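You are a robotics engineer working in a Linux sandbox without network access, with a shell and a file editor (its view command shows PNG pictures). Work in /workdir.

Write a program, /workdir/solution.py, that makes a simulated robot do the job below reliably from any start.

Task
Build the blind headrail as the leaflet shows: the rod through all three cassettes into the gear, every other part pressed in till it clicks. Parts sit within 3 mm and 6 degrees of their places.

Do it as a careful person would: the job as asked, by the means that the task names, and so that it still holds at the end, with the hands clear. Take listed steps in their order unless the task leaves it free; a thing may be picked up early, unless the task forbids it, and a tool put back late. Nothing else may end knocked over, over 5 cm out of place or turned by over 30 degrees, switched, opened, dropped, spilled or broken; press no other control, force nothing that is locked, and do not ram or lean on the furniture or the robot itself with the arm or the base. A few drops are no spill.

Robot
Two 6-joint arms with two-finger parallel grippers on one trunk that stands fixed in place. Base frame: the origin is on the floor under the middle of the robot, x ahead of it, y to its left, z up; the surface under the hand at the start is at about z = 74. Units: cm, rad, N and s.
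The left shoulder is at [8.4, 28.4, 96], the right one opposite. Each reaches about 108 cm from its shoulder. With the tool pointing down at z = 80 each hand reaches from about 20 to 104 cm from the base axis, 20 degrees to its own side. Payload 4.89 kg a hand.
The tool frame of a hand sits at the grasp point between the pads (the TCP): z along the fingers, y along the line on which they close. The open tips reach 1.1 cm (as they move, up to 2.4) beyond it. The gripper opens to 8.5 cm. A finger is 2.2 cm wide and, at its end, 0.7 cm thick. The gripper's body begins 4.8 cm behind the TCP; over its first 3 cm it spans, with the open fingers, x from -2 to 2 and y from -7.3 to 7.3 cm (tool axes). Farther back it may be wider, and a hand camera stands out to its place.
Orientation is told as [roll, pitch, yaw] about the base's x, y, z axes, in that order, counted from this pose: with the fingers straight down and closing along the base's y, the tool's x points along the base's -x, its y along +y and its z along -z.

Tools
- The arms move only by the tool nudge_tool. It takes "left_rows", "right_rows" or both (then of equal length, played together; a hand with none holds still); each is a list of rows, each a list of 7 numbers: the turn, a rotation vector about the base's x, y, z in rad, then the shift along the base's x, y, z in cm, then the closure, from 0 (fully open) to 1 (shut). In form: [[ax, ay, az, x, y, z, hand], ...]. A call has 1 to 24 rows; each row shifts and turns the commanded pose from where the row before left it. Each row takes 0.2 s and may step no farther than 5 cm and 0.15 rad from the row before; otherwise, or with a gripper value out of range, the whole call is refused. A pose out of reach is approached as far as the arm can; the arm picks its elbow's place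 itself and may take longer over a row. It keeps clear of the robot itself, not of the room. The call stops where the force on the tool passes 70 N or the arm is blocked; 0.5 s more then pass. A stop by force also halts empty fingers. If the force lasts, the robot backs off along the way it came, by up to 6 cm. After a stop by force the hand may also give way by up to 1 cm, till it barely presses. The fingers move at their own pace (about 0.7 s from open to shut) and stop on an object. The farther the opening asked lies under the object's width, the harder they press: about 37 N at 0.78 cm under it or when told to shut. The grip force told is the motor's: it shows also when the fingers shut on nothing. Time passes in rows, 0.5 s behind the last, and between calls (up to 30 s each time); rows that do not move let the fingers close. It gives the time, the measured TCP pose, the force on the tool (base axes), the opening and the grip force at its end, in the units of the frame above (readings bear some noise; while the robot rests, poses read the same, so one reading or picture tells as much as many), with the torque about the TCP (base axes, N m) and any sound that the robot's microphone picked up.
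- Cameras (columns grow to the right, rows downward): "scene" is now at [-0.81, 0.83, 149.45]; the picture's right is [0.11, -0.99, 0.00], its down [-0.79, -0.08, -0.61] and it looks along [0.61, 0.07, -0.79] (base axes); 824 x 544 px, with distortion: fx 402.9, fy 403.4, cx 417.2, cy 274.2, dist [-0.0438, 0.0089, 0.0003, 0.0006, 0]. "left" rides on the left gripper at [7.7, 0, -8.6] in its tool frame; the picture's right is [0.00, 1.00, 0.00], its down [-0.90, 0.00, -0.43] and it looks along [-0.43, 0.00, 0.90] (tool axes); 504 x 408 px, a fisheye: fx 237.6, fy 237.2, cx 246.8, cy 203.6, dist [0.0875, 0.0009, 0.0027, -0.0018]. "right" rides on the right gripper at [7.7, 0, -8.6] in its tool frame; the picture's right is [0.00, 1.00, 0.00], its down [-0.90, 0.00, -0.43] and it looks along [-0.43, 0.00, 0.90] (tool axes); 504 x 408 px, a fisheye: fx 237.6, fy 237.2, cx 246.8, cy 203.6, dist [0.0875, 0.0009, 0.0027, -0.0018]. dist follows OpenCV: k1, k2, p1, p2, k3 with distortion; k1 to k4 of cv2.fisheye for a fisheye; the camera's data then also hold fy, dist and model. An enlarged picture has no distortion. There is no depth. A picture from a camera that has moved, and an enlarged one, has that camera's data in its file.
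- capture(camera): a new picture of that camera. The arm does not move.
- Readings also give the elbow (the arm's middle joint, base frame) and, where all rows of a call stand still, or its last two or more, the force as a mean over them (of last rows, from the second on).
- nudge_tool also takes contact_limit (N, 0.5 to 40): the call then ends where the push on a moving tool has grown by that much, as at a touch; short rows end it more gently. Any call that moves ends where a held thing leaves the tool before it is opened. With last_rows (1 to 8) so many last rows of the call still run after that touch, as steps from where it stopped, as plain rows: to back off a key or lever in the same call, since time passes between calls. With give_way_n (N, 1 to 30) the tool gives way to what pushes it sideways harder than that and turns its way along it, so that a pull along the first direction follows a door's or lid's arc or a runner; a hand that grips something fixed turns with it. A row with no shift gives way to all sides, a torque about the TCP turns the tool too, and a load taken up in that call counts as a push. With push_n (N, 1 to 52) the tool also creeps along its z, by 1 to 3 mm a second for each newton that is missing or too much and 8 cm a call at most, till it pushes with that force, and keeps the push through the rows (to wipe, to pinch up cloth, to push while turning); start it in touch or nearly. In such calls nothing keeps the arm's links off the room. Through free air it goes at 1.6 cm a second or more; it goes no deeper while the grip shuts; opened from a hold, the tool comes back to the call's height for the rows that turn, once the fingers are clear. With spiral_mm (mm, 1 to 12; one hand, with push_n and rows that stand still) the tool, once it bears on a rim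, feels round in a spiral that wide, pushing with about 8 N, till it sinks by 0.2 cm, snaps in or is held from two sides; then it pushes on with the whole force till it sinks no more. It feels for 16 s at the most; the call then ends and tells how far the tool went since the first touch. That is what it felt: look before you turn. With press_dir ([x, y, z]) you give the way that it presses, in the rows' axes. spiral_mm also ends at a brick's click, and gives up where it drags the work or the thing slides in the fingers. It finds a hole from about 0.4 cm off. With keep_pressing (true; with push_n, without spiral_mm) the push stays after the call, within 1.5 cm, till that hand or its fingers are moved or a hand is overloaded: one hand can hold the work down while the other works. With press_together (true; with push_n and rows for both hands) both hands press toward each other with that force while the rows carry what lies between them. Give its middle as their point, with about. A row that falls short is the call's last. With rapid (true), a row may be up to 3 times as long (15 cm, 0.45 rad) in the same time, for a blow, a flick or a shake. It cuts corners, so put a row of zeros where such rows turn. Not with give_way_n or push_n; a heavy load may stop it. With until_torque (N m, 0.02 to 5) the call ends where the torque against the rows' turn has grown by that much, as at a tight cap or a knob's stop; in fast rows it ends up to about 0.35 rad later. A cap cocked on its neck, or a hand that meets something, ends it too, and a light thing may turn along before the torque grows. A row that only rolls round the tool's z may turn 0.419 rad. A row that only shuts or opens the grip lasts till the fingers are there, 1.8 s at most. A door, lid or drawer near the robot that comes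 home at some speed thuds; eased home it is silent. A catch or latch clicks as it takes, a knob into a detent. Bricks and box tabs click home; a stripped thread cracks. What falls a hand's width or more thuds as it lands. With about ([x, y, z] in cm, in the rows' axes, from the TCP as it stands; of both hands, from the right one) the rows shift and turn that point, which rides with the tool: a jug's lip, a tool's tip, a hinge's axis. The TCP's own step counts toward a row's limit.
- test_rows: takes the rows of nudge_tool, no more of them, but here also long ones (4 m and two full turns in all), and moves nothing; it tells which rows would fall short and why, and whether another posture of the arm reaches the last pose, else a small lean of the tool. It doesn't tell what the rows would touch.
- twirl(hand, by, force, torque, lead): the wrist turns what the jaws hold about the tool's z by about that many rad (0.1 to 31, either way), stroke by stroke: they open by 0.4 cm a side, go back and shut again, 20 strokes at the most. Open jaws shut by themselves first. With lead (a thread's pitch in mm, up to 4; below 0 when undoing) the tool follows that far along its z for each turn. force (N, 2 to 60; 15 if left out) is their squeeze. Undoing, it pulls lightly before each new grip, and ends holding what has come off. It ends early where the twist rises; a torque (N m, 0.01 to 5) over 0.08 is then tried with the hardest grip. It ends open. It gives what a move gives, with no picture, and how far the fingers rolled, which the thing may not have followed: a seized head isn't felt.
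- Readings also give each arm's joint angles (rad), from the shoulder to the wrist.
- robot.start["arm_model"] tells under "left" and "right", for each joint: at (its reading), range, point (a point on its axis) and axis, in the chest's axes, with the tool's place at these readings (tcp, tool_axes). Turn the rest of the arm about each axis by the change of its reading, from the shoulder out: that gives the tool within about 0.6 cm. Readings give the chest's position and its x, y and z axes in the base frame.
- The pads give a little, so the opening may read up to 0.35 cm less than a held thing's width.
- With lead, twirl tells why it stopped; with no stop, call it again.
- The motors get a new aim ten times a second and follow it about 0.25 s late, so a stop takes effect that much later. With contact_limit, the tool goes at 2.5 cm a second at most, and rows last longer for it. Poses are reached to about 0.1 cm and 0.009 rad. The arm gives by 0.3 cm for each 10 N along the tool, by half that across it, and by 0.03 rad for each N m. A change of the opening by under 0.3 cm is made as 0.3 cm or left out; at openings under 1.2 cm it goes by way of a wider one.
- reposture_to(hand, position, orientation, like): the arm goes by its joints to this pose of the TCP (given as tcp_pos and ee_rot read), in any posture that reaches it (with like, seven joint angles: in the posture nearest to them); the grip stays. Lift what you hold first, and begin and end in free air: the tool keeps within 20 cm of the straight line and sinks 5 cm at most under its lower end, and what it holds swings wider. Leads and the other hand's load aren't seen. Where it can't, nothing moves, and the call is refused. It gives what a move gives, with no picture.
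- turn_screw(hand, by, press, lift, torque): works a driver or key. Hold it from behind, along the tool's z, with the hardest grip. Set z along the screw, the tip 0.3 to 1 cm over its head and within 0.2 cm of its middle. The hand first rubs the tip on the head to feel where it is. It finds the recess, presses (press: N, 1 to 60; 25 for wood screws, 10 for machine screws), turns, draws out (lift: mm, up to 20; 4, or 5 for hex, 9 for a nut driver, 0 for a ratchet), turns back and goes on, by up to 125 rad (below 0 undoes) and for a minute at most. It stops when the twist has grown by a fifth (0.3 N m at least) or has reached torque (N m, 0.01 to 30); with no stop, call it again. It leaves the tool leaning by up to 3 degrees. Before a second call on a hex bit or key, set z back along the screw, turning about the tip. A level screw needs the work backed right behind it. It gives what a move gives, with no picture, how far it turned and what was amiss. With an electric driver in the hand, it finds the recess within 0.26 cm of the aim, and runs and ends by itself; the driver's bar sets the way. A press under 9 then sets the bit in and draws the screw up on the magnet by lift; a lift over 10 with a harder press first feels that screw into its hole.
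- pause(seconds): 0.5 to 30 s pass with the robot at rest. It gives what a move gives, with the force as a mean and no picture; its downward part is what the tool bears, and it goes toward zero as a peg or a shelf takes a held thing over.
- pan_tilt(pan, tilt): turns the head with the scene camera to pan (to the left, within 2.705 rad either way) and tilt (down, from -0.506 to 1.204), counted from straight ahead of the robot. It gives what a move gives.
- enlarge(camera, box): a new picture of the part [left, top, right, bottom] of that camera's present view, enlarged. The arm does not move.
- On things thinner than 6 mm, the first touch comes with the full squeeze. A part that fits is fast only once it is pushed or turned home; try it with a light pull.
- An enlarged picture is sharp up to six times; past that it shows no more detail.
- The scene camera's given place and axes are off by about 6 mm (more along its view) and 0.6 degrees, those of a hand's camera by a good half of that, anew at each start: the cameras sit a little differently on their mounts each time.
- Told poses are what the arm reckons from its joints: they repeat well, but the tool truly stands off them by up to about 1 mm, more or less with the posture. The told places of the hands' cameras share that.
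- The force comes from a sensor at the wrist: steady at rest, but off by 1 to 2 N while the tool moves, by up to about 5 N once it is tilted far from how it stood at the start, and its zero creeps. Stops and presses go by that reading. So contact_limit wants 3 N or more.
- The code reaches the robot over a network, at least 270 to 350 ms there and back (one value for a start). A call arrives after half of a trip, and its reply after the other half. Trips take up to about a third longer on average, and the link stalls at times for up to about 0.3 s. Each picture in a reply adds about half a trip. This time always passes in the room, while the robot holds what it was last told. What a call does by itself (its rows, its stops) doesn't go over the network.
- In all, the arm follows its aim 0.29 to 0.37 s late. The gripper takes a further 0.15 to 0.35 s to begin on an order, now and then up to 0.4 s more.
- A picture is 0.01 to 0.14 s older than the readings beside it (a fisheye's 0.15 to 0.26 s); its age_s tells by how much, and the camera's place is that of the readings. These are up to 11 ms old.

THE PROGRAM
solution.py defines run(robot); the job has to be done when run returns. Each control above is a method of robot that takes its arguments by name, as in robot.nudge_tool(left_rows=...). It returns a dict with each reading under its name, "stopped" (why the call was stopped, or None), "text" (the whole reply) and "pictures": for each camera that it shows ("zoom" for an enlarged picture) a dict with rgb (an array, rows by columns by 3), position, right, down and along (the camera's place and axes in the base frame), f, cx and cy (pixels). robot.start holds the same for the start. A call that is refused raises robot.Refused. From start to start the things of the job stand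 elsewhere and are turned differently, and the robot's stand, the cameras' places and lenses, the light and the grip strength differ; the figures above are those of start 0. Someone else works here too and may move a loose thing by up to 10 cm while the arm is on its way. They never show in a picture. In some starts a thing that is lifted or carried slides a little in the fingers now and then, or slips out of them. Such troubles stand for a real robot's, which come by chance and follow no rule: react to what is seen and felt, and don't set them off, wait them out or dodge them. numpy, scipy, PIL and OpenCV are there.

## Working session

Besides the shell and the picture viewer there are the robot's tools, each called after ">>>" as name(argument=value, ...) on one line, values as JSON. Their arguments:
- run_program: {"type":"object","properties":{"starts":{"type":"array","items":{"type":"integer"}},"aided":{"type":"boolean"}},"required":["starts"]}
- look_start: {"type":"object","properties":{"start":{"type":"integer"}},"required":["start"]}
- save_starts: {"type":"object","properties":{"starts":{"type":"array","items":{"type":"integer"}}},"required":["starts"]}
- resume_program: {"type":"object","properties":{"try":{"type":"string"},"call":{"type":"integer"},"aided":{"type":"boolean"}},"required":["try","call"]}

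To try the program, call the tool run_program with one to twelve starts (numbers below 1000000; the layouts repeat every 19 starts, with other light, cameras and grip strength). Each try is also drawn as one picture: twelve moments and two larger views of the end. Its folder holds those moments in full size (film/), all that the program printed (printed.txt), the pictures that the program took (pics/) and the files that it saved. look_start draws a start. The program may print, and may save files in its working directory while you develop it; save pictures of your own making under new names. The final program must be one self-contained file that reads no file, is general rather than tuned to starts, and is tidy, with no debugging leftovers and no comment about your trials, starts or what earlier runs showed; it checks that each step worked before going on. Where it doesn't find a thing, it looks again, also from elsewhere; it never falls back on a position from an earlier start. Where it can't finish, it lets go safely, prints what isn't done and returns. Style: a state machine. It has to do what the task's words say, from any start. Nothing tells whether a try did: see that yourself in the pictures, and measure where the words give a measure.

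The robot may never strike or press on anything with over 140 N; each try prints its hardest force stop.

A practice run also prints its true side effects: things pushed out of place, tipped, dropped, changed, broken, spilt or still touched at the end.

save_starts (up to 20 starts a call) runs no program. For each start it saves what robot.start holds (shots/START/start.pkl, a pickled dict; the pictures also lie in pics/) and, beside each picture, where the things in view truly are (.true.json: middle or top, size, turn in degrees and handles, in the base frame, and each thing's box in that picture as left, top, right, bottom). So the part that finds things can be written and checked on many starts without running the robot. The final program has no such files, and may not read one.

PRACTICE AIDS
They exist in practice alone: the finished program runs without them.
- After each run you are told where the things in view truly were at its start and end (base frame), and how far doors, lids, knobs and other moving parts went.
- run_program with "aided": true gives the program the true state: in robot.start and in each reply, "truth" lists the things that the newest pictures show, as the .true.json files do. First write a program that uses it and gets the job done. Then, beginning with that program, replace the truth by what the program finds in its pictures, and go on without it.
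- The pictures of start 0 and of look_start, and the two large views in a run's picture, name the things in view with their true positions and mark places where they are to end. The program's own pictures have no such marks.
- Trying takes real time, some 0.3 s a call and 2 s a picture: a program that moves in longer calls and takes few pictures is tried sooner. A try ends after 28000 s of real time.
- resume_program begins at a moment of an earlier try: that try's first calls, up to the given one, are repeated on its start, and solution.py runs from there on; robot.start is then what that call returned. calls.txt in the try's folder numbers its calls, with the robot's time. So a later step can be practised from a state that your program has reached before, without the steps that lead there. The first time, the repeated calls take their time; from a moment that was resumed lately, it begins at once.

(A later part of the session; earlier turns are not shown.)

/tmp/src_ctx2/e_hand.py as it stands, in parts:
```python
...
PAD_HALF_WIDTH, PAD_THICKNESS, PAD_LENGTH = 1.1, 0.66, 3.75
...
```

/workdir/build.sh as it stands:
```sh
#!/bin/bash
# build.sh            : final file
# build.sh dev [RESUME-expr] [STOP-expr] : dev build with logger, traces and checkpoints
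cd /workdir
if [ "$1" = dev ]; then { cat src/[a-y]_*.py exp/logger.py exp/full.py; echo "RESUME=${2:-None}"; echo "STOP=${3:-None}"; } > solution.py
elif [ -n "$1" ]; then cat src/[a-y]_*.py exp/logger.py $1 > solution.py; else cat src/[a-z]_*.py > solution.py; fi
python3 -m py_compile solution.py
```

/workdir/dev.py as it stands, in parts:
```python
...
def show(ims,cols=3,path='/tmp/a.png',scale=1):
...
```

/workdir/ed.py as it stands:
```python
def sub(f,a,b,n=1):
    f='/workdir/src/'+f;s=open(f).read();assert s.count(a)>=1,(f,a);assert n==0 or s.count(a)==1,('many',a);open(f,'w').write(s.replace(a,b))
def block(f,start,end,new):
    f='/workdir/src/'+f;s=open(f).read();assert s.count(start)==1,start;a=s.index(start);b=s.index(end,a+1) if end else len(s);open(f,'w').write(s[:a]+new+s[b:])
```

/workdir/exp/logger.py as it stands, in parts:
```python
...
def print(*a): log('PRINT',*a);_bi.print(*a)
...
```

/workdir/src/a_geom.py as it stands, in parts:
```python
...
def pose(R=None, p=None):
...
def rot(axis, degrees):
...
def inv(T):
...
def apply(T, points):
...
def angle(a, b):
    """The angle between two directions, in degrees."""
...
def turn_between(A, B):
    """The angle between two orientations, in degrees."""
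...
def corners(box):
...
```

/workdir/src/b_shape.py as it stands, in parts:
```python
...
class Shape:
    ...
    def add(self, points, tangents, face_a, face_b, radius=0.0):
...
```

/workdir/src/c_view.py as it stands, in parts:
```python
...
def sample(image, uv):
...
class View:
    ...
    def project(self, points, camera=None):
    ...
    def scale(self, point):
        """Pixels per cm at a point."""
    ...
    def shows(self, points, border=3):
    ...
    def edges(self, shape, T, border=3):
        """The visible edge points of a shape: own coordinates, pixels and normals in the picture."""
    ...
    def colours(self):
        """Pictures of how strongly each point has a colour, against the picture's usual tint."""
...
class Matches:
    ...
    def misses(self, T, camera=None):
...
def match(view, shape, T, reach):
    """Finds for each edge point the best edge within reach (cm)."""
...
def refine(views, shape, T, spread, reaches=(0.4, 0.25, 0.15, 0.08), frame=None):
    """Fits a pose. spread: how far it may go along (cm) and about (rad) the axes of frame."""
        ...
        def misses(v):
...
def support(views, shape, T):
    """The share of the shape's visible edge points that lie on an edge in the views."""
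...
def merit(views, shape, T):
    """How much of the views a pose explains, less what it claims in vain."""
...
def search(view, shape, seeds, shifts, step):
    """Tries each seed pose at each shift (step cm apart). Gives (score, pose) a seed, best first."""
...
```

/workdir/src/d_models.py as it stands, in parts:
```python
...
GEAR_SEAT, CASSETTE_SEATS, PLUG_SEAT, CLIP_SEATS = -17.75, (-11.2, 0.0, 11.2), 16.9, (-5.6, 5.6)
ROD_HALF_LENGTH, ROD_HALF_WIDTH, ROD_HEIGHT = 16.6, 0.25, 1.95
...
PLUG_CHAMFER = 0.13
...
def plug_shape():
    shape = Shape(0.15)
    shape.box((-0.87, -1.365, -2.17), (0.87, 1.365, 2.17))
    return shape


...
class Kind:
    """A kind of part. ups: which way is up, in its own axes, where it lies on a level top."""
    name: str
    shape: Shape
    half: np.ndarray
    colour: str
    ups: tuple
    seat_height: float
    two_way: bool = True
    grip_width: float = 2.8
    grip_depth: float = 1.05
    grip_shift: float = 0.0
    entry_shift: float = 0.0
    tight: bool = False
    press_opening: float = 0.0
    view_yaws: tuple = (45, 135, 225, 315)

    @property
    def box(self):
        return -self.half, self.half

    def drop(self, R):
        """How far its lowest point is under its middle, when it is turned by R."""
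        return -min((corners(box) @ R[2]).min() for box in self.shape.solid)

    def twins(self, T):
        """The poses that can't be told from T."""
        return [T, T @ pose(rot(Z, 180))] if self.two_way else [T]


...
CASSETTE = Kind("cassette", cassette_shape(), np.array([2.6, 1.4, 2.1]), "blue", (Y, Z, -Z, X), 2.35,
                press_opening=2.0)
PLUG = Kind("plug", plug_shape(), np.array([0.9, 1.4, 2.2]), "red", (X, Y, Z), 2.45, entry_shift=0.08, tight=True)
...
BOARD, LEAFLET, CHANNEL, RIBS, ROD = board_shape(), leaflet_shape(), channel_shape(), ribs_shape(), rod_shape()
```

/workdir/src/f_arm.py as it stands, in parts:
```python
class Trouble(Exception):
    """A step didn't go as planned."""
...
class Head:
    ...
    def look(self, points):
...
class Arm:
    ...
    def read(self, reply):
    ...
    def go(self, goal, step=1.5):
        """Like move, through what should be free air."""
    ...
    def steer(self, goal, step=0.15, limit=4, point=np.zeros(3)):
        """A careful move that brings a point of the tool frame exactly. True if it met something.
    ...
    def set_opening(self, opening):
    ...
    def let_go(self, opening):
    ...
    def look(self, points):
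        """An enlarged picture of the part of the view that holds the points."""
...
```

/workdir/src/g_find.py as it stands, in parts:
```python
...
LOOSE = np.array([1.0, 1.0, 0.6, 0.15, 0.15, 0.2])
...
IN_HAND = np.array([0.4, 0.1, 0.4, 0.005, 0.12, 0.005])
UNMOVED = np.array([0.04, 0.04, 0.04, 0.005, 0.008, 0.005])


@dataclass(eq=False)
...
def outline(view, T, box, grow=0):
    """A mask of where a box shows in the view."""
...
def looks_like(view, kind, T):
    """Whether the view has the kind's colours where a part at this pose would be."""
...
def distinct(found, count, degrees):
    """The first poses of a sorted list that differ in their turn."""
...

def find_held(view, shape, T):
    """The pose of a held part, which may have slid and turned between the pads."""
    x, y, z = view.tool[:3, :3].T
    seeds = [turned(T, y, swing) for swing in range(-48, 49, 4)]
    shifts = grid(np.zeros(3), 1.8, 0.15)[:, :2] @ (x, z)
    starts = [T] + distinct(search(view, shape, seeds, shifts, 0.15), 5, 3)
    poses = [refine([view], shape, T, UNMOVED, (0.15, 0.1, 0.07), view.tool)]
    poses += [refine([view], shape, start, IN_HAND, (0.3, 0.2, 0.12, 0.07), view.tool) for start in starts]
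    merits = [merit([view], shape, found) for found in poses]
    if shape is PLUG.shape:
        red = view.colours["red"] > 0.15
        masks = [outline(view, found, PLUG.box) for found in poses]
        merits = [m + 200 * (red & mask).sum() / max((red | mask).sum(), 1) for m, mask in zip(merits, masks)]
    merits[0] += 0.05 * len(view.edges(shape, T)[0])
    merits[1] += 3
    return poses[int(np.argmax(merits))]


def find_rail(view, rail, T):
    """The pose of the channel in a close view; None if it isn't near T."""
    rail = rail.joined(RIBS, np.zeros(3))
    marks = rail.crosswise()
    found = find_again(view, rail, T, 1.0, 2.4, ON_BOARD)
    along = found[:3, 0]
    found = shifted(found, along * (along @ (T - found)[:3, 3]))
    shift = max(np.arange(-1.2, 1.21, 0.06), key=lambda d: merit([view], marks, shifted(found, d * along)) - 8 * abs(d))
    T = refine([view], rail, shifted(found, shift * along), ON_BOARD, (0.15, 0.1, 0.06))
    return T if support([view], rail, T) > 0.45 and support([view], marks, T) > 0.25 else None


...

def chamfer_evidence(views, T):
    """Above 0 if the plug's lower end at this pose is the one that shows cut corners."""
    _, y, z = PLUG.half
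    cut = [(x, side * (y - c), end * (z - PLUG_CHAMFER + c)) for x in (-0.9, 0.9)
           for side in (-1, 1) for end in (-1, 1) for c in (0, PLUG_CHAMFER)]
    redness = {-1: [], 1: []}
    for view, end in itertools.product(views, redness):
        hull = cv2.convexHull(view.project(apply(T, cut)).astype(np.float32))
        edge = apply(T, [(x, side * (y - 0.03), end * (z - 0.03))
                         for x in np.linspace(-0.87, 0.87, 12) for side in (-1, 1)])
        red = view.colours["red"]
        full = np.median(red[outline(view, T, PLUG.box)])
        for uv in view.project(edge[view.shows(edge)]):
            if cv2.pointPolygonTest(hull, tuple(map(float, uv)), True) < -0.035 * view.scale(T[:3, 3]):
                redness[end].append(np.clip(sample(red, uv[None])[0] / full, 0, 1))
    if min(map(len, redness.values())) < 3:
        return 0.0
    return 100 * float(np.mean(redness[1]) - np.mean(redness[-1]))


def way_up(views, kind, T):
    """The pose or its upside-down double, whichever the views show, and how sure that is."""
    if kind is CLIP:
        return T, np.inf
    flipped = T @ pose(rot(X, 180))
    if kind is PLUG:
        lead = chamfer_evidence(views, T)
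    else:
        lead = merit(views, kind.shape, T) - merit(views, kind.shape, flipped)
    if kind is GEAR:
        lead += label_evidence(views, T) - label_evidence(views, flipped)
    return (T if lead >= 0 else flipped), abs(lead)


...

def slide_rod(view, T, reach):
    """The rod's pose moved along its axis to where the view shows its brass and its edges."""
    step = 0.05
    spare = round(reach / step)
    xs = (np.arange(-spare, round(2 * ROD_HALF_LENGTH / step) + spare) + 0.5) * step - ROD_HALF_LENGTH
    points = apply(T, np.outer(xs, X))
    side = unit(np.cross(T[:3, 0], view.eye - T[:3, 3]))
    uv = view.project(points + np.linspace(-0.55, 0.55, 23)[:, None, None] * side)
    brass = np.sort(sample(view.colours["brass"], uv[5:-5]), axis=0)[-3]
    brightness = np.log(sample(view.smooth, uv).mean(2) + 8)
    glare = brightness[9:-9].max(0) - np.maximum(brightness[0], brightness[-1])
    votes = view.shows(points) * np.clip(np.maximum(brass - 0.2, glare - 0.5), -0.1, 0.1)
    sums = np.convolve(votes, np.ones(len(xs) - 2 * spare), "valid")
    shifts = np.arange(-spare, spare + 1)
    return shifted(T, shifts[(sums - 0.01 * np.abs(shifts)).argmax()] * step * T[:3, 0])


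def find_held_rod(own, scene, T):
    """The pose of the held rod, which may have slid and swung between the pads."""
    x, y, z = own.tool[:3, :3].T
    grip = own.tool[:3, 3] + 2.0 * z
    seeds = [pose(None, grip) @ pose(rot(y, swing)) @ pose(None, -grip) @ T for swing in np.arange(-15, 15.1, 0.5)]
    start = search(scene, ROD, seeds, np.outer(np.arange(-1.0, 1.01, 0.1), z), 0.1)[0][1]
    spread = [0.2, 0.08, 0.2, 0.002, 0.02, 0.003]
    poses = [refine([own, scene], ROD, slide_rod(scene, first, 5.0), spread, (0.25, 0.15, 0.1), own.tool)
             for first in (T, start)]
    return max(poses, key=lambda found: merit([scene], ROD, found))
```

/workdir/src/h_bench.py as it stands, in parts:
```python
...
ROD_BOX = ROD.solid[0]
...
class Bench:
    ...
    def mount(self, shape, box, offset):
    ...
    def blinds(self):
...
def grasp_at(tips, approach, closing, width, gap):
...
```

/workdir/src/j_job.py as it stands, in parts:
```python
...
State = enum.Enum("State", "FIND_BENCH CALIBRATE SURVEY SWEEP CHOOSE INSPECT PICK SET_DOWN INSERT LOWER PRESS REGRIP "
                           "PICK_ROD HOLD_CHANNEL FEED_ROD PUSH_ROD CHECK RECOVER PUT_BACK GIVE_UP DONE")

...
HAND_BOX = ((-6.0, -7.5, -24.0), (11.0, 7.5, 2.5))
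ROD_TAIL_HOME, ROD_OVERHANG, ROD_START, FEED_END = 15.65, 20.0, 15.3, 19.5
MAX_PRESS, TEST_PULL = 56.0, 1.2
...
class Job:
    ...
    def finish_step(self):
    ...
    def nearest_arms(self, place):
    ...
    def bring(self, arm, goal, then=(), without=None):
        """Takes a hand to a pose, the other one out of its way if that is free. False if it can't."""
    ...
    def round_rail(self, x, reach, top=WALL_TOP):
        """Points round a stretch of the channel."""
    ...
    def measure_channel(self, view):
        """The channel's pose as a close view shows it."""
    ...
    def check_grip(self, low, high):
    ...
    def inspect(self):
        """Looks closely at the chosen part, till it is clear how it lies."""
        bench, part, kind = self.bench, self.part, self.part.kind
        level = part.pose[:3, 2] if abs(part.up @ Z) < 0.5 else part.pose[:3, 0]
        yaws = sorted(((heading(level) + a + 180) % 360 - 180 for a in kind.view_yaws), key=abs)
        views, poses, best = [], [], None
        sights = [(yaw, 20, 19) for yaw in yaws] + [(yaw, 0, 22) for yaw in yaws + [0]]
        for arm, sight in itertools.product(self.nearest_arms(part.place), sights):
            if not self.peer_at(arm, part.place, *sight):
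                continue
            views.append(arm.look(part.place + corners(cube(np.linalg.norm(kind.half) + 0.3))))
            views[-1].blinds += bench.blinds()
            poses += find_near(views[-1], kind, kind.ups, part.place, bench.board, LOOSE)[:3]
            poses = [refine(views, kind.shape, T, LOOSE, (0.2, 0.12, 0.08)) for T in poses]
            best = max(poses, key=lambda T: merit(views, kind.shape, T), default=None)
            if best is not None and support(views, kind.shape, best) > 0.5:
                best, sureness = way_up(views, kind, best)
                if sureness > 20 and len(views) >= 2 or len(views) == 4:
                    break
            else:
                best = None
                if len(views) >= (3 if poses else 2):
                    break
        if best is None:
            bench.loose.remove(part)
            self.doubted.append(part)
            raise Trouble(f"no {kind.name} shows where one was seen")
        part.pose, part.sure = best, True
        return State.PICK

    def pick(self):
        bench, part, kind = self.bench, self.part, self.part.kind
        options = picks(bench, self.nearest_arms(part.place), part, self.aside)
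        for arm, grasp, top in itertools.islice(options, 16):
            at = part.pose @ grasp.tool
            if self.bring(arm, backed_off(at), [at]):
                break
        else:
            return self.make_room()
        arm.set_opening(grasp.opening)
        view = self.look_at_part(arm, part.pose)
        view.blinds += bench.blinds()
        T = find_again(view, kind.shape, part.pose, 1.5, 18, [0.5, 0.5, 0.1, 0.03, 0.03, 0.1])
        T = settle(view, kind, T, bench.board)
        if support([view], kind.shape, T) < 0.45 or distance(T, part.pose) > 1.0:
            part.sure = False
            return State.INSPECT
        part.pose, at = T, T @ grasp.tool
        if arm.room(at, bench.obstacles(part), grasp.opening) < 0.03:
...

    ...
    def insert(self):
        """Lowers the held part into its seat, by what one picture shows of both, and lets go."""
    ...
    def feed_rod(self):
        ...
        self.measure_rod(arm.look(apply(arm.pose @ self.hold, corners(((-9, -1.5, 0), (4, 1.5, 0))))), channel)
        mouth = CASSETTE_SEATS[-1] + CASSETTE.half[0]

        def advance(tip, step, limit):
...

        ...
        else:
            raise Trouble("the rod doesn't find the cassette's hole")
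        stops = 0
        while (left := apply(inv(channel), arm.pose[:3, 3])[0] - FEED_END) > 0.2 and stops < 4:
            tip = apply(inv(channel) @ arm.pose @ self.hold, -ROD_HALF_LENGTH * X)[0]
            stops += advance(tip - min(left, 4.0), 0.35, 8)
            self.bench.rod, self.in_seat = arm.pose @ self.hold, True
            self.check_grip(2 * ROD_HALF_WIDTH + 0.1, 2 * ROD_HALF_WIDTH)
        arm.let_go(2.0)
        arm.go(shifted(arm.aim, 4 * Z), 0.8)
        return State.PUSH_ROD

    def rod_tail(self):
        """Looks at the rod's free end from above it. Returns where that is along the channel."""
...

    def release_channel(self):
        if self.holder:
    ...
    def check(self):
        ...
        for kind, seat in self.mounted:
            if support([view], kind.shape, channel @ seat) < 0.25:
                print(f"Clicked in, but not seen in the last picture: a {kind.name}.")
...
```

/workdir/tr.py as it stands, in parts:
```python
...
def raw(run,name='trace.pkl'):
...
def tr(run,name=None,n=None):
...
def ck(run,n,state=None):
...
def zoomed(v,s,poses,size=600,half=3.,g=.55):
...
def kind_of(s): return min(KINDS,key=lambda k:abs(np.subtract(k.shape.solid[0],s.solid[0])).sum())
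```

```bash
cd /workdir && cat > /tmp/e1.py <<'EOF'
exec(open('/workdir/ed.py').read())
sub('d_models.py','shape.box((-0.87, -1.365, -2.17), (0.87, 1.365, 2.17))','shape.box((-0.9, -1.4, -2.2), (0.9, 1.4, 2.2), radius=0.08)')
sub('d_models.py','''    view_yaws: tuple = (45, 135, 225, 315)
''','')
sub('g_find.py','''UNMOVED = np.array([0.04, 0.04, 0.04, 0.005, 0.008, 0.005])
''','''UNMOVED = np.array([0.04, 0.04, 0.04, 0.005, 0.008, 0.005])
UNTURNED = np.array([0.2, 0.1, 0.2, 0.005, 0.008, 0.005])
''')
block('g_find.py','    starts = [T] + distinct(search(view, shape, seeds, shifts, 0.15), 5, 3)','def find_rail','''    guesses = [(T, UNMOVED, 1.0), (T, UNTURNED, 0.7), (T, IN_HAND, 0.3)]
    guesses += [(start, IN_HAND, 0.0) for start in distinct(search(view, shape, seeds, shifts, 0.15), 5, 3)]
    bonus, found = 6 + 0.05 * len(view.edges(shape, T)[0]), []
    for start, spread, likely in guesses:
        fit = refine([view], shape, start, spread, (0.3, 0.2, 0.12, 0.07)[spread is UNMOVED:], view.tool)
        score = merit([view], shape, fit) + likely * bonus
        if shape is PLUG.shape:
            red, mask = view.colours["red"] > 0.15, outline(view, fit, PLUG.box)
            score += 200 * (red & mask).sum() / max((red | mask).sum(), 1)
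        found.append((score, fit))
    return max(found, key=lambda item: item[0])[1]


''')
block('g_find.py','def chamfer_evidence','def way_up','''def chamfer_evidence(views, T):
    """Above 0 if the plug's lower end at this pose is the one that shows cut corners."""
    x, y, z = PLUG.half - 0.02
    cut = apply(T, [(along, side * (y - c), end * (z - PLUG_CHAMFER + c)) for along in (-x, x)
                    for side in (-1, 1) for end in (-1, 1) for c in (0, PLUG_CHAMFER)])
    redness = {-1: [], 1: []}
    for view, end, side in itertools.product(views, redness, (-1, 1)):
        hull = cv2.convexHull(view.project(cut).astype(np.float32))
        edge = np.array([(along, side * (y - 0.02), end * (z - 0.02)) for along in np.linspace(-x, x, 12)])
        edge = edge[view.shows(apply(T, edge))]
        uv, inner = view.project(apply(T, edge)), view.project(apply(T, 0.9 * edge))
        for at, inside in zip(uv, inner):
            beyond = -cv2.pointPolygonTest(hull, tuple(map(float, at)), True) / view.scale(T[:3, 3])
            red, full = sample(view.colours["red"], np.array([at, inside]))
            if beyond > 0.025 and full > 0.1:
                redness[end].append(np.clip(red / full, 0, 1))
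    count = min(map(len, redness.values()))
    return 100 * float(np.mean(redness[1]) - np.mean(redness[-1])) * min(count / 3, 1) if count else 0.0


''')
sub('j_job.py','''for a in kind.view_yaws), key=abs)''','''for a in (45, 135, 225, 315)), key=abs)''')
sub('j_job.py','''        for arm, sight in itertools.product(self.nearest_arms(part.place), sights):''','''        if kind is PLUG:
            sights.insert(1, (0, -25, 18))
        for arm, sight in itertools.product(self.nearest_arms(part.place), sights):''')
sub('j_job.py','len(views) >= 2 or len(views) == 4','len(views) >= 2 or len(views) == 5')
sub('j_job.py','''        for arm, grasp, top in itertools.islice(options, 16):
''','''        tried = list(itertools.islice(options, max(self.troubles - 1, 0)))
        for arm, grasp, top in itertools.chain(itertools.islice(options, 16), tried):
''')
EOF
python3 /tmp/e1.py
cat > /tmp/t12.py <<'EOF'
exec(open('/workdir/tr.py').read())
import sys
def true(t,name,T): return min((x for x in t if name in x['name']),key=lambda c:np.linalg.norm(c['centre']-T[:3,3]),default=None)
for run in sorted(os.path.basename(d) for p in sys.argv[2:] for d in glob.glob('/workdir/runs/%s*'%p)):
  if 'h' in sys.argv[1]:
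    E=[]
    for k,nm,(v,s,T),r,t in tr(run,'find_held'):
        kd=kind_of(s);tt=true(t,kd.name,r)
        if tt is None: continue
        R=find_held(v,kd.shape,T);d=R[:3,3]-tt['centre']
        e=(np.linalg.norm(d),abs(angle(R[:3,2],Z)-tt['tilt']));E.append(e)
        if e[0]>.25 or e[1]>3: print(' ',run,k,kd.name,d,'tilt %.1f true %s prior %.1f'%(angle(R[:3,2],Z),tt['tilt'],angle(T[:3,2],Z)),T[:3,3]-tt['centre'],'sup %.2f'%support([v],kd.shape,R))
    print(run,len(E),'median',np.median(E,0),'max',np.max(E,0))
  if 'c' in sys.argv[1]:
    print(run,end=' ')
    for k,nm,(V,kd,T),r,t in tr(run,'way_up'):
        if kd is PLUG:
            T=refine(V,PLUG.shape,T,LOOSE,(.12,.08));tt=true(t,'plug',T)
            if T[:3,2]@r[0][:3,2]<0: T=T@pose(rot(X,180))
            print('(%d) %.0f[%.0f]'%(len(V),chamfer_evidence(V,T),chamfer_evidence(V[-1:],T)),end=' ')
    print()
EOF
python3 /tmp/t12.py hc 020
```

```text
  020_start0 576 plug [-0.105 -0.015  0.095] tilt 9.2 true 2 prior 0.2 [-0.052  0.051  0.002] sup 0.84
020_start0 26 median [0.081 0.217] max [0.238 7.153]
020_start0 (1) 11[11] (2) 51[57] (3) 53[19] (4) 46[32] (1) 13[13] (2) 61[67] (3) 57[11] (4) 45[28] (1) 15[15] (2) 44[47] (3) 39[11] (4) 36[18] (1) 16[16] (2) 59[65] (3) 43[5] (4) 45[43] (1) 14[14] (2) 54[59] (3) 48[6] (4) 34[9] 
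020_start2 33 median [0.084 0.226] max [0.13  1.253]
020_start2 (1) 45[45] (2) 36[39] (3) 32[25] (4) 28[41] 
020_start3 33 median [0.095 0.208] max [0.229 1.365]
020_start3 (1) 35[35] (2) 21[28] (3) 27[41] (4) 30[56] 
```

```bash
cd /workdir && cat > /tmp/t7.py <<'EOF'
exec(open('/workdir/tr.py').read())
ims=[]
for k,nm,(v,s,T),r,t in tr('020_start0','find_held'):
    if kind_of(s) is PLUG:
        s=PLUG.shape;red=v.colours['red']>.15;o=[]
        for sp in (UNMOVED,UNTURNED,IN_HAND):
            P=refine([v],s,T,sp,(0.3, 0.2, 0.12, 0.07),v.tool)
            m=outline(v,P,PLUG.box);o.append('%.0f+%.0f (%.1f)'%(merit([v],s,P),200*(red&m).sum()/(red|m).sum(),turn_between(P,T)))
            if k==576: print(np.round(match(v,s,P,.1).misses(P),1))
        print(k,o)
EOF
python3 /tmp/t7.py
```

```text
447 ['14+184 (0.0)', '31+181 (0.0)', '31+181 (5.6)']
490 ['29+182 (0.1)', '30+179 (0.0)', '30+179 (6.3)']
533 ['31+182 (0.1)', '31+181 (0.1)', '31+181 (5.1)']
[-5.1 -5.2 -5.2 -5.2 -5.1 -5.1 -5.  -5.  -5.  -4.9 -4.9 -4.9 -4.9 -4.9 -4.9 -4.8 -4.7 -4.6 -0.5 -0.4 -0.3 -0.2 -0.2 -0.1 -0.   0.   0.1  0.1  0.2  0.2  0.2  0.3  0.3
  0.4  0.5 -0.8 -0.1 -0.1 -0.   0.1  0.2  0.6  1.7  0.5  0.2  0.2  0.2  0.2  0.2  0.3 -1.4]
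[-0.1 -0.2 -0.2 -0.3 -0.2 -0.2 -0.1 -0.1 -0.1 -0.  -0.  -0.  -0.  -0.  -0.   0.   0.1  0.1 -0.4 -0.3 -0.2 -0.2 -0.1 -0.1 -0.   0.   0.1  0.1  0.2  0.2  0.2  0.2  0.3
  0.3  0.4  0.4 -0.2 -0.2 -0.1 -0.1 -0.   0.3  0.3  3.3  3.2  3.3  3.3  3.3  3.3  3.3]
[-0.  -0.1 -0.1 -0.2 -0.1 -0.1 -0.1 -0.  -0.   0.1  0.   0.   0.   0.   0.1  0.1  0.2  0.3 -0.4 -0.4 -0.3 -0.2 -0.2 -0.1 -0.1 -0.   0.   0.1  0.1  0.1  0.1  0.2  0.2
  0.2  0.3  0.3 -0.1 -0.1 -0.2 -0.2 -0.2  0.1 -0.  -0.1 -0.   0.2  0.2  0.4  0.6  0.3]
576 ['12+179 (0.0)', '30+179 (0.1)', '30+179 (6.2)']
619 ['13+179 (0.1)', '30+180 (0.0)', '30+179 (5.0)']
```

```bash
cd /workdir && cat > /tmp/e1.py <<'EOF'
exec(open('/workdir/ed.py').read())
sub('g_find.py','''        score = merit([view], shape, fit) + likely * bonus
        if shape is PLUG.shape:
            red, mask = view.colours["red"] > 0.15, outline(view, fit, PLUG.box)
            score += 200 * (red & mask).sum() / max((red | mask).sum(), 1)
        found.append((score, fit))
''','''        score = plug_merit(view, fit) if shape is PLUG.shape else merit([view], shape, fit)
        found.append((score + likely * bonus, fit))
''')
sub('g_find.py','''def find_held(view''','''def plug_merit(view, T):
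    """The plug has few edges, so how well it covers what is red counts too."""
    red, mask = view.colours["red"] > 0.15, outline(view, T, PLUG.box)
    return 60 * support([view], PLUG.shape, T) + 200 * (red & mask).sum() / max((red | mask).sum(), 1)


def find_held(view''')
EOF
python3 /tmp/e1.py; python3 /tmp/t12.py h 020 019; cat > /tmp/t13.py <<'EOF'
exec(open('/workdir/tr.py').read())
import sys
for run in sorted(os.path.basename(d) for p in sys.argv[1:] for d in glob.glob('/workdir/runs/%s*'%p)):
    cks=[(k,s) for k,s,j in raw(run,'ck.pkl')]
    n=[k for k,s in cks if s=='PUSH_ROD']
    if not n: continue
    job=ck(run,n[-1],'PUSH_ROD')
    for k,nm,a,r,t in tr(run,'slide_rod'):
        c=[x for x in t if 'channel' in x['name']];q=[x for x in t if 'rod' in x['name']]
        if c and q:
            C=pose(rot(Z,c[0]['yaw']),np.subtract(c[0]['centre'],(0,0,1.7)))
            print(run,k,'true tail %.2f'%(apply(inv(C),q[0]['centre'])[0]+16.6),'channel err',(inv(C)@job.bench.channel)[:3,3],'rod err %.2f'%(C[:3,0]@(r[:3,3]-q[0]['centre'])))
EOF
python3 /tmp/t13.py 020
```

```text
  019_start1 533 clip [-0.103  0.103 -0.245] tilt 0.3 true 1 prior 0.2 [-0.113 -0.087 -0.04 ] sup 0.82
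  019_start1 535 clip [-0.026  0.124 -0.287] tilt 0.2 true 5 prior 0.1 [-0.009  0.135 -0.279] sup 0.76
  019_start1 542 clip [-0.071  0.263 -0.28 ] tilt 10.6 true 0 prior 0.0 [-0.054  0.039 -0.102] sup 0.83
  019_start1 590 clip [-0.081 -0.107 -0.081] tilt 9.7 true 6 prior 0.0 [-0.09   0.43  -0.111] sup 0.78
  019_start1 628 clip [-0.099 -0.21  -0.212] tilt 7.4 true 2 prior 0.0 [-0.036  0.224 -0.215] sup 0.75
  019_start1 637 clip [-0.003 -0.091 -0.199] tilt 0.4 true 4 prior 0.2 [-0.004 -0.114 -0.182] sup 0.74
019_start1 18 median [0.138 0.742] max [ 0.391 10.585]
  020_start0 576 plug [-0.105 -0.015  0.095] tilt 9.2 true 2 prior 0.2 [-0.052  0.051  0.002] sup 0.84
020_start0 26 median [0.081 0.217] max [0.238 7.153]
020_start2 33 median [0.084 0.225] max [0.13  1.253]
020_start3 33 median [0.095 0.208] max [0.229 1.365]
020_start0 395 true tail 32.80 channel err [ 0.009 -0.06   0.   ] rod err -0.04
020_start0 408 true tail 15.60 channel err [ 0.009 -0.06   0.   ] rod err 0.02
020_start2 376 true tail 33.30 channel err [ 0.396  0.2   -0.   ] rod err -0.06
020_start2 389 true tail 15.90 channel err [ 0.396  0.2   -0.   ] rod err 0.03
020_start3 402 true tail 32.80 channel err [ 0.241  0.081 -0.004] rod err -0.06
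020_start3 415 true tail 15.80 channel err [ 0.241  0.081 -0.004] rod err 0.15
```

```bash
cd /workdir && cat > /tmp/t7.py <<'EOF'
exec(open('/workdir/tr.py').read())
for k,nm,(v,s,T),r,t in tr('020_start0','find_held',576):
    s=PLUG.shape;red=v.colours['red']>.15
    R=find_held(v,s,T);U=refine([v],s,T,UNTURNED,(0.3, 0.2, 0.12, 0.07),v.tool)
    for P in (U,R): m=outline(v,P,PLUG.box);print(support([v],s,P),len(v.edges(s,P)[0]),200*(red&m).sum()/(red|m).sum(),plug_merit(v,P),turn_between(P,T))
    show([zoomed(v,s,[U,R],600,3.2)],1)
for k,nm,a,r,t in tr('020_start2'):
    c=[x for x in t if 'channel' in x['name']]
    if 335<k<400 and c: print(k,nm,c[0]['centre'],c[0]['yaw'],r[:3,3] if nm=='find_rail' else '')
EOF
python3 /tmp/t7.py;  sed -n '/== HOLD_CH/,/== PUSH_ROD/p' runs/020_start2/out.txt | grep -v enlarge | cut -c1-150 | sed 's/\[-\?0.[0-9]*, -\?0.[0-9]*, -\?[0-9].[0-9]*\] F/F/'
```

```text
0.8324282044555781 50 179.08419128560047 229.02988355293516 0.08416654510305362
0.8367960147571011 52 185.36615826529498 235.57391915072105 9.066925318801324
341 find_again [61.3, 13.1, 76.6] -90.0 
351 find_rail [61.3, 13.1, 76.6] -90.0 [61.298 13.218 74.97 ]
356 find_rail [61.3, 13.1, 76.6] -90.0 [61.5   13.104 74.948]
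357 find_held_rod [61.3, 13.1, 76.6] -90.0 
362 find_held_rod [61.3, 13.1, 76.6] -90.0 
376 slide_rod [61.3, 13.5, 76.6] -90.0 
389 slide_rod [61.3, 13.5, 76.6] -90.0 
== HOLD_CHANNEL call 347 t 618.8 real 574 rod 
   [349] t=622.9 l 14  [61.57, 27.5, 85.04] F [0.4, 0.7, -0.1] w 4.61  
   [350] t=624.5 l 3  [61.56, 27.51, 85.05] F [0.1, 0.4, -0.3] w 4.9  
  > find_rail 0.2s sup 0.86 marks 0.71 moved [-0.13  0.11  0.07] 0.21deg TRUE d=[-0.    0.12  0.07] yaw -90.0 tilt 0
   [352] t=627.8 l 8 6 [61.28, 27.71, 82.55] F [0.6, 0.5, -0.4] w 4.9  
   [353] t=630.7 l 10 6 [61.39, 27.7, 79.0] F [0.6, 0.7, 0.0] w 4.9  
   [354] t=632.9 l 3  [61.39, 27.7, 79.01] F [0.7, 0.8, 0.6] w 3.38  
== FEED_ROD call 354 t 632.9 real 589 rod 
   [355] t=636.0 r 11  [61.26, -7.74, 84.4] F [-0.1, 0.2, -0.8] w 0.47  
  > find_rail 0.2s sup 0.93 marks 0.69 moved [ 0.2  -0.11  0.05] -0.29deg TRUE d=[0.2  0.   0.05] yaw -90.0 tilt 0
  > find_held_rod 0.3s sup 0.61 0.96 moved [ 0.01 -0.04  0.07] [ 0.21 -0.01 -0.03] TRUE d=[ 0.09 -0.05  0.02] yaw -91.0 tilt 0
   [358] t=640.8 r 11  [61.25, -22.2, 84.37] F [0.1, 0.6, -0.7] w 0.47  
   [359] t=643.3 r 8 5 [61.2, -22.1, 80.97] F [0.2, 0.0, -0.6] w 0.47  
   [360] t=645.4 r 6 5 [61.13, -22.1, 78.96] F [0.1, 0.0, -0.6] w 0.47  
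  > find_held_rod 0.3s sup 0.70 0.91 moved [ 0.01 -0.12 -0.32] [-0.08 -0.01 -0.06] TRUE d=[ 0.08 -0.22 -0.27] yaw -91.0 tilt 0
   [363] t=648.9 r 6 5 [61.14, -21.55, 79.3] F [0.2, 0.1, -1.2] w 0.47  
   [364] t=651.2 r 6 5 [61.26, -20.91, 79.21] F [-0.1, 0.2, -1.2] w 0.47  
   [365] t=655.0 r 14 5 [61.18, -18.95, 79.22] F [0.2, 0.1, -1.4] w 0.47  
   [366] t=658.5 r 13 8 [61.24, -14.89, 79.21] F [0.0, 0.0, -1.6] w 0.47  
   [367] t=662.0 r 13 8 [61.22, -10.82, 79.22] F [0.3, 0.2, -3.2] w 0.47  
   [368] t=664.6 r 13 8 [61.33, -8.94, 79.12] F [-0.4, 1.0, -2.7] w 0.47 CONTACT 
   [369] t=666.2 r 9 8 [61.27, -8.66, 79.12] F [-0.1, 1.0, -2.3] w 0.47 CONTACT 
   [370] t=668.9 r 8 8 [61.28, -6.5, 79.25] F [-0.4, -1.0, -3.4] w 0.47  
   [371] t=671.0 r 3  [61.28, -6.52, 79.33] F [0.2, 0.1, -0.5] w 2.02  
   [372] t=673.4 r 7  [61.27, -6.53, 83.34] F [-0.2, 0.3, -0.7] w 2.02  
== PUSH_ROD call 372 t 673.4 real 655 rod 
```

```bash
cd /workdir && cat > /tmp/e1.py <<'EOF'
exec(open('/workdir/ed.py').read())
sub('g_find.py','''    return 60 * support([view], PLUG.shape, T) + 200 * (red & mask).sum() / max((red | mask).sum(), 1)
''','''    covered = (red & mask).sum() / max((red | mask).sum(), 1)
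    return 60 * support([view], PLUG.shape, T) + 100 * covered + 100 * min(covered, 0.85)
''')
block('g_find.py','    spread = [0.2, 0.08, 0.2, 0.002, 0.02, 0.003]',None,'''    firm, loose = [0.2, 0.04, 0.015, 0.002, 0.002, 0.002], [0.2, 0.08, 0.2, 0.002, 0.02, 0.003]
    poses = [refine([own, scene], ROD, slide_rod(scene, first, 5.0), spread, (0.25, 0.15, 0.1), own.tool)
             for first, spread in ((T, firm), (T, loose), (start, loose))]
    return max(poses, key=lambda found: support([scene], ROD, found) + 0.1 * (found is poses[0]))
''')
block('j_job.py','        stops = 0\n','        arm.let_go(2.0)','''        stops = 0
        while (left := apply(inv(channel), arm.pose[:3, 3])[0] - FEED_END) > 0.2 and stops < 4:
            _, sideways, upward = (arm.force - rest) @ channel[:3, :3]
            across, up = np.clip((across + 0.05 * sideways, up + 0.05 * upward), -0.6, 0.6)
            tip = apply(inv(channel) @ arm.pose @ self.hold, -ROD_HALF_LENGTH * X)[0]
            stops += advance(tip - min(left, 3.0), 0.2, 8)
            self.bench.rod, self.in_seat = arm.pose @ self.hold, True
            self.check_grip(2 * ROD_HALF_WIDTH + 0.1, 2 * ROD_HALF_WIDTH)
''')
sub('j_job.py','''        mouth = CASSETTE_SEATS[-1] + CASSETTE.half[0]
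''','''        mouth, rest = CASSETTE_SEATS[-1] + CASSETTE.half[0], arm.force
''')
block('j_job.py','    def rod_tail(self)','    def release_channel','''    def measure_rail_end(self):
        """Measures the channel anew by its open end, past the rod."""
        bench = self.bench
        view = self.arm.look(self.round_rail(13.5, 6))
        view.blinds.append((bench.rod, [np.add(ROD_BOX, [[-0.15], [0.15]])]))
        self.measure_channel(view)

    def rod_tail(self):
        """Looks at the rod's free end from above it. Returns where that is along the channel."""
        bench, arm = self.bench, self.arm
        tail = apply(inv(bench.channel) @ bench.rod, ROD_HALF_LENGTH * X)
        arm.set_opening(4.0)
        if not self.bring(arm, bench.channel @ grasp_at(tail + (2.5, 0, 4.0), -Z, Y, 0, 0).tool):
            raise Trouble("the hand finds no way to the rod's end")
        view = arm.look(apply(bench.channel, tail + corners(((-6, -2.5, 0), (4, 2.5, 1)))))
        view.blinds.append((bench.channel, bench.rail.boxes))
        rod = slide_rod(view, bench.rod, 3.0)
        bench.rod = refine([view], ROD, rod, [0.2, 0.2, 0.1, 0.002, 0.004, 0.004], (0.3, 0.15, 0.08), rod)
        if tail[0] < ROD_LAST_STRETCH:
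            self.measure_rail_end()
        return apply(inv(bench.channel) @ bench.rod, ROD_HALF_LENGTH * X)[0]

    def push_rod(self):
        """Pushes the rod's free end with the side of the shut fingers, till it is inside the channel."""
        bench, arm = self.bench, self.arm

        def behind(tail, height=0.0):
            tips = np.array([tail + PAD_HALF_WIDTH, 0, ROD_HEIGHT - 0.6 + height])
            return bench.channel @ grasp_at(tips, -Z, Y, 0, 0).tool

        tail = self.rod_tail()
        for limit in (8, 14, 20):
            arm.set_opening(0)
            if any(arm.steer(behind(tail + 0.8, height), 0.5, 5) for height in (2.5, 0)):
                raise Trouble("the fingers don't get behind the rod")
            for goal in [x for x in (26.0, ROD_LAST_STRETCH, 17.6) if x < tail] + [ROD_TAIL_HOME - 0.03]:
                stopped = arm.steer(behind(goal), 0.3 if goal > 17 else 0.12, limit)
                tail = apply(inv(bench.channel), arm.pose[:3, 3])[0] - PAD_HALF_WIDTH
                bench.rod = bench.channel @ pose(None, (tail - ROD_HALF_LENGTH, 0, ROD_HEIGHT))
                if stopped:
                    break
                if goal == ROD_LAST_STRETCH:
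                    self.measure_rail_end()
            arm.go(behind(tail + 0.5), 0.3)
            arm.go(behind(tail + 0.5, 4.0), 0.8)
            tail = self.rod_tail()
            if tail < ROD_TAIL_HOME + 0.2:
                bench.rod, self.in_seat = None, False
                bench.mount(ROD, ROD_BOX, (tail - ROD_HALF_LENGTH, 0, ROD_HEIGHT))
                self.release_channel()
                return self.finish_step()
        raise Trouble("the rod doesn't go home")

''')
sub('j_job.py','''ROD_TAIL_HOME, ROD_OVERHANG, ROD_START, FEED_END = 15.65, 20.0, 15.3, 19.5''','''ROD_TAIL_HOME, ROD_LAST_STRETCH, ROD_OVERHANG, ROD_START, FEED_END = 15.65, 19.5, 20.0, 15.3, 19.5''')
sub('j_job.py','''            if support([view], kind.shape, channel @ seat) < 0.25:''','''            if support([view], kind.shape, channel @ seat) < 0.25 and not looks_like(view, kind, channel @ seat):''')
EOF
python3 /tmp/e1.py; python3 /tmp/t12.py h 020; cat > /tmp/t14.py <<'EOF'
exec(open('/workdir/tr.py').read())
import sys
for run in sorted(os.path.basename(d) for p in sys.argv[1:] for d in glob.glob('/workdir/runs/%s*'%p)):
    for k,nm,(o,s,T),r,t in tr(run,'find_held_rod'):
        q=[x for x in t if 'rod' in x['name']][0];R=find_held_rod(o,s,T)
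        print(run,k,'old',r[:3,3]-q['centre'],'new',R[:3,3]-q['centre'],'tip moved old',apply(r,-16.6*X)-apply(T,-16.6*X),'new',apply(R,-16.6*X)-apply(T,-16.6*X),'sup %.2f %.2f'%(support([s],ROD,r),support([s],ROD,R)))
EOF
python3 /tmp/t14.py 020
```

```text
020_start0 26 median [0.081 0.217] max [0.238 1.781]
020_start2 33 median [0.084 0.225] max [0.13  1.253]
020_start3 33 median [0.095 0.208] max [0.229 1.365]
020_start0 377 old [-0.012  0.003 -0.055] new [-0.041 -0.003 -0.015] tip moved old [ 0.046 -0.01  -0.086] new [-0.017 -0.016 -0.006] sup 0.96 0.96
020_start0 382 old [ 0.022 -0.024 -0.117] new [ 0.02  -0.021 -0.115] tip moved old [-0.007 -0.005  0.011] new [-0.003 -0.003  0.004] sup 0.91 0.91
020_start2 357 old [ 0.085 -0.052  0.015] new [ 0.136 -0.047 -0.043] tip moved old [ 0.021 -0.041  0.129] new [ 0.1   -0.037  0.035] sup 0.96 0.96
020_start2 362 old [ 0.082 -0.225 -0.273] new [ 0.082 -0.225 -0.273] tip moved old [ 0.023 -0.118 -0.343] new [ 0.023 -0.118 -0.343] sup 0.91 0.91
020_start3 384 old [ 0.083 -0.021  0.148] new [ 0.083 -0.021  0.148] tip moved old [0.012 0.008 0.038] new [0.012 0.008 0.038] sup 0.95 0.95
020_start3 389 old [-0.035 -0.157  0.268] new [ 0.052 -0.154  0.149] tip moved old [-0.046 -0.072  0.123] new [ 0.046 -0.07  -0.001] sup 0.86 0.85
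```

```bash
cd /workdir && cat > /tmp/e1.py <<'EOF'
exec(open('/workdir/ed.py').read())
block('g_find.py','    firm, loose = [0.2, 0.04',None,'''    poses = [refine([own, scene], ROD, slide_rod(scene, first, 5.0), [0.2, 0.08, 0.2, 0.002, 0.02, 0.003],
                    (0.25, 0.15, 0.1), own.tool) for first in (T, start)]
    best = max(poses, key=lambda found: merit([scene], ROD, found))
    ends = apply(inv(T) @ best, np.outer((-1, 1), ROD_HALF_LENGTH * X))
    if np.abs(ends[:, 2]).max() > 0.45:
        return best
    unturned = T @ pose(None, ends.mean(0) * X)
    return refine([own], ROD, unturned, [0.01, 0.04, 0.005, 0.001, 0.001, 0.002], (0.2, 0.1), own.tool)
''')
EOF
python3 /tmp/e1.py; python3 /tmp/t14.py 020; ./build.sh dev None "lambda job,st: job.troubles>3"
```

```text
020_start0 377 old [-0.012  0.003 -0.055] new [ 0.001  0.003 -0.005] tip moved old [ 0.046 -0.01  -0.086] new [ 0.014 -0.01  -0.   ] sup 0.96 0.95
020_start0 382 old [ 0.022 -0.024 -0.117] new [ 0.02  -0.024 -0.115] tip moved old [-0.007 -0.005  0.011] new [-0.005 -0.005  0.   ] sup 0.91 0.91
020_start2 357 old [ 0.085 -0.052  0.015] new [ 0.082 -0.052 -0.053] tip moved old [ 0.021 -0.041  0.129] new [ 0.022 -0.041  0.   ] sup 0.96 0.77
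020_start2 362 old [ 0.082 -0.225 -0.273] new [ 0.075 -0.224  0.047] tip moved old [ 0.023 -0.118 -0.343] new [ 0.004 -0.118 -0.   ] sup 0.91 0.36
020_start3 384 old [ 0.083 -0.021  0.148] new [ 0.06 -0.02 -0.06] tip moved old [0.012 0.008 0.038] new [-0.024  0.008 -0.   ] sup 0.95 0.39
020_start3 389 old [-0.035 -0.157  0.268] new [-0.033 -0.156  0.138] tip moved old [-0.046 -0.072  0.123] new [-0.039 -0.072 -0.001] sup 0.86 0.53
```

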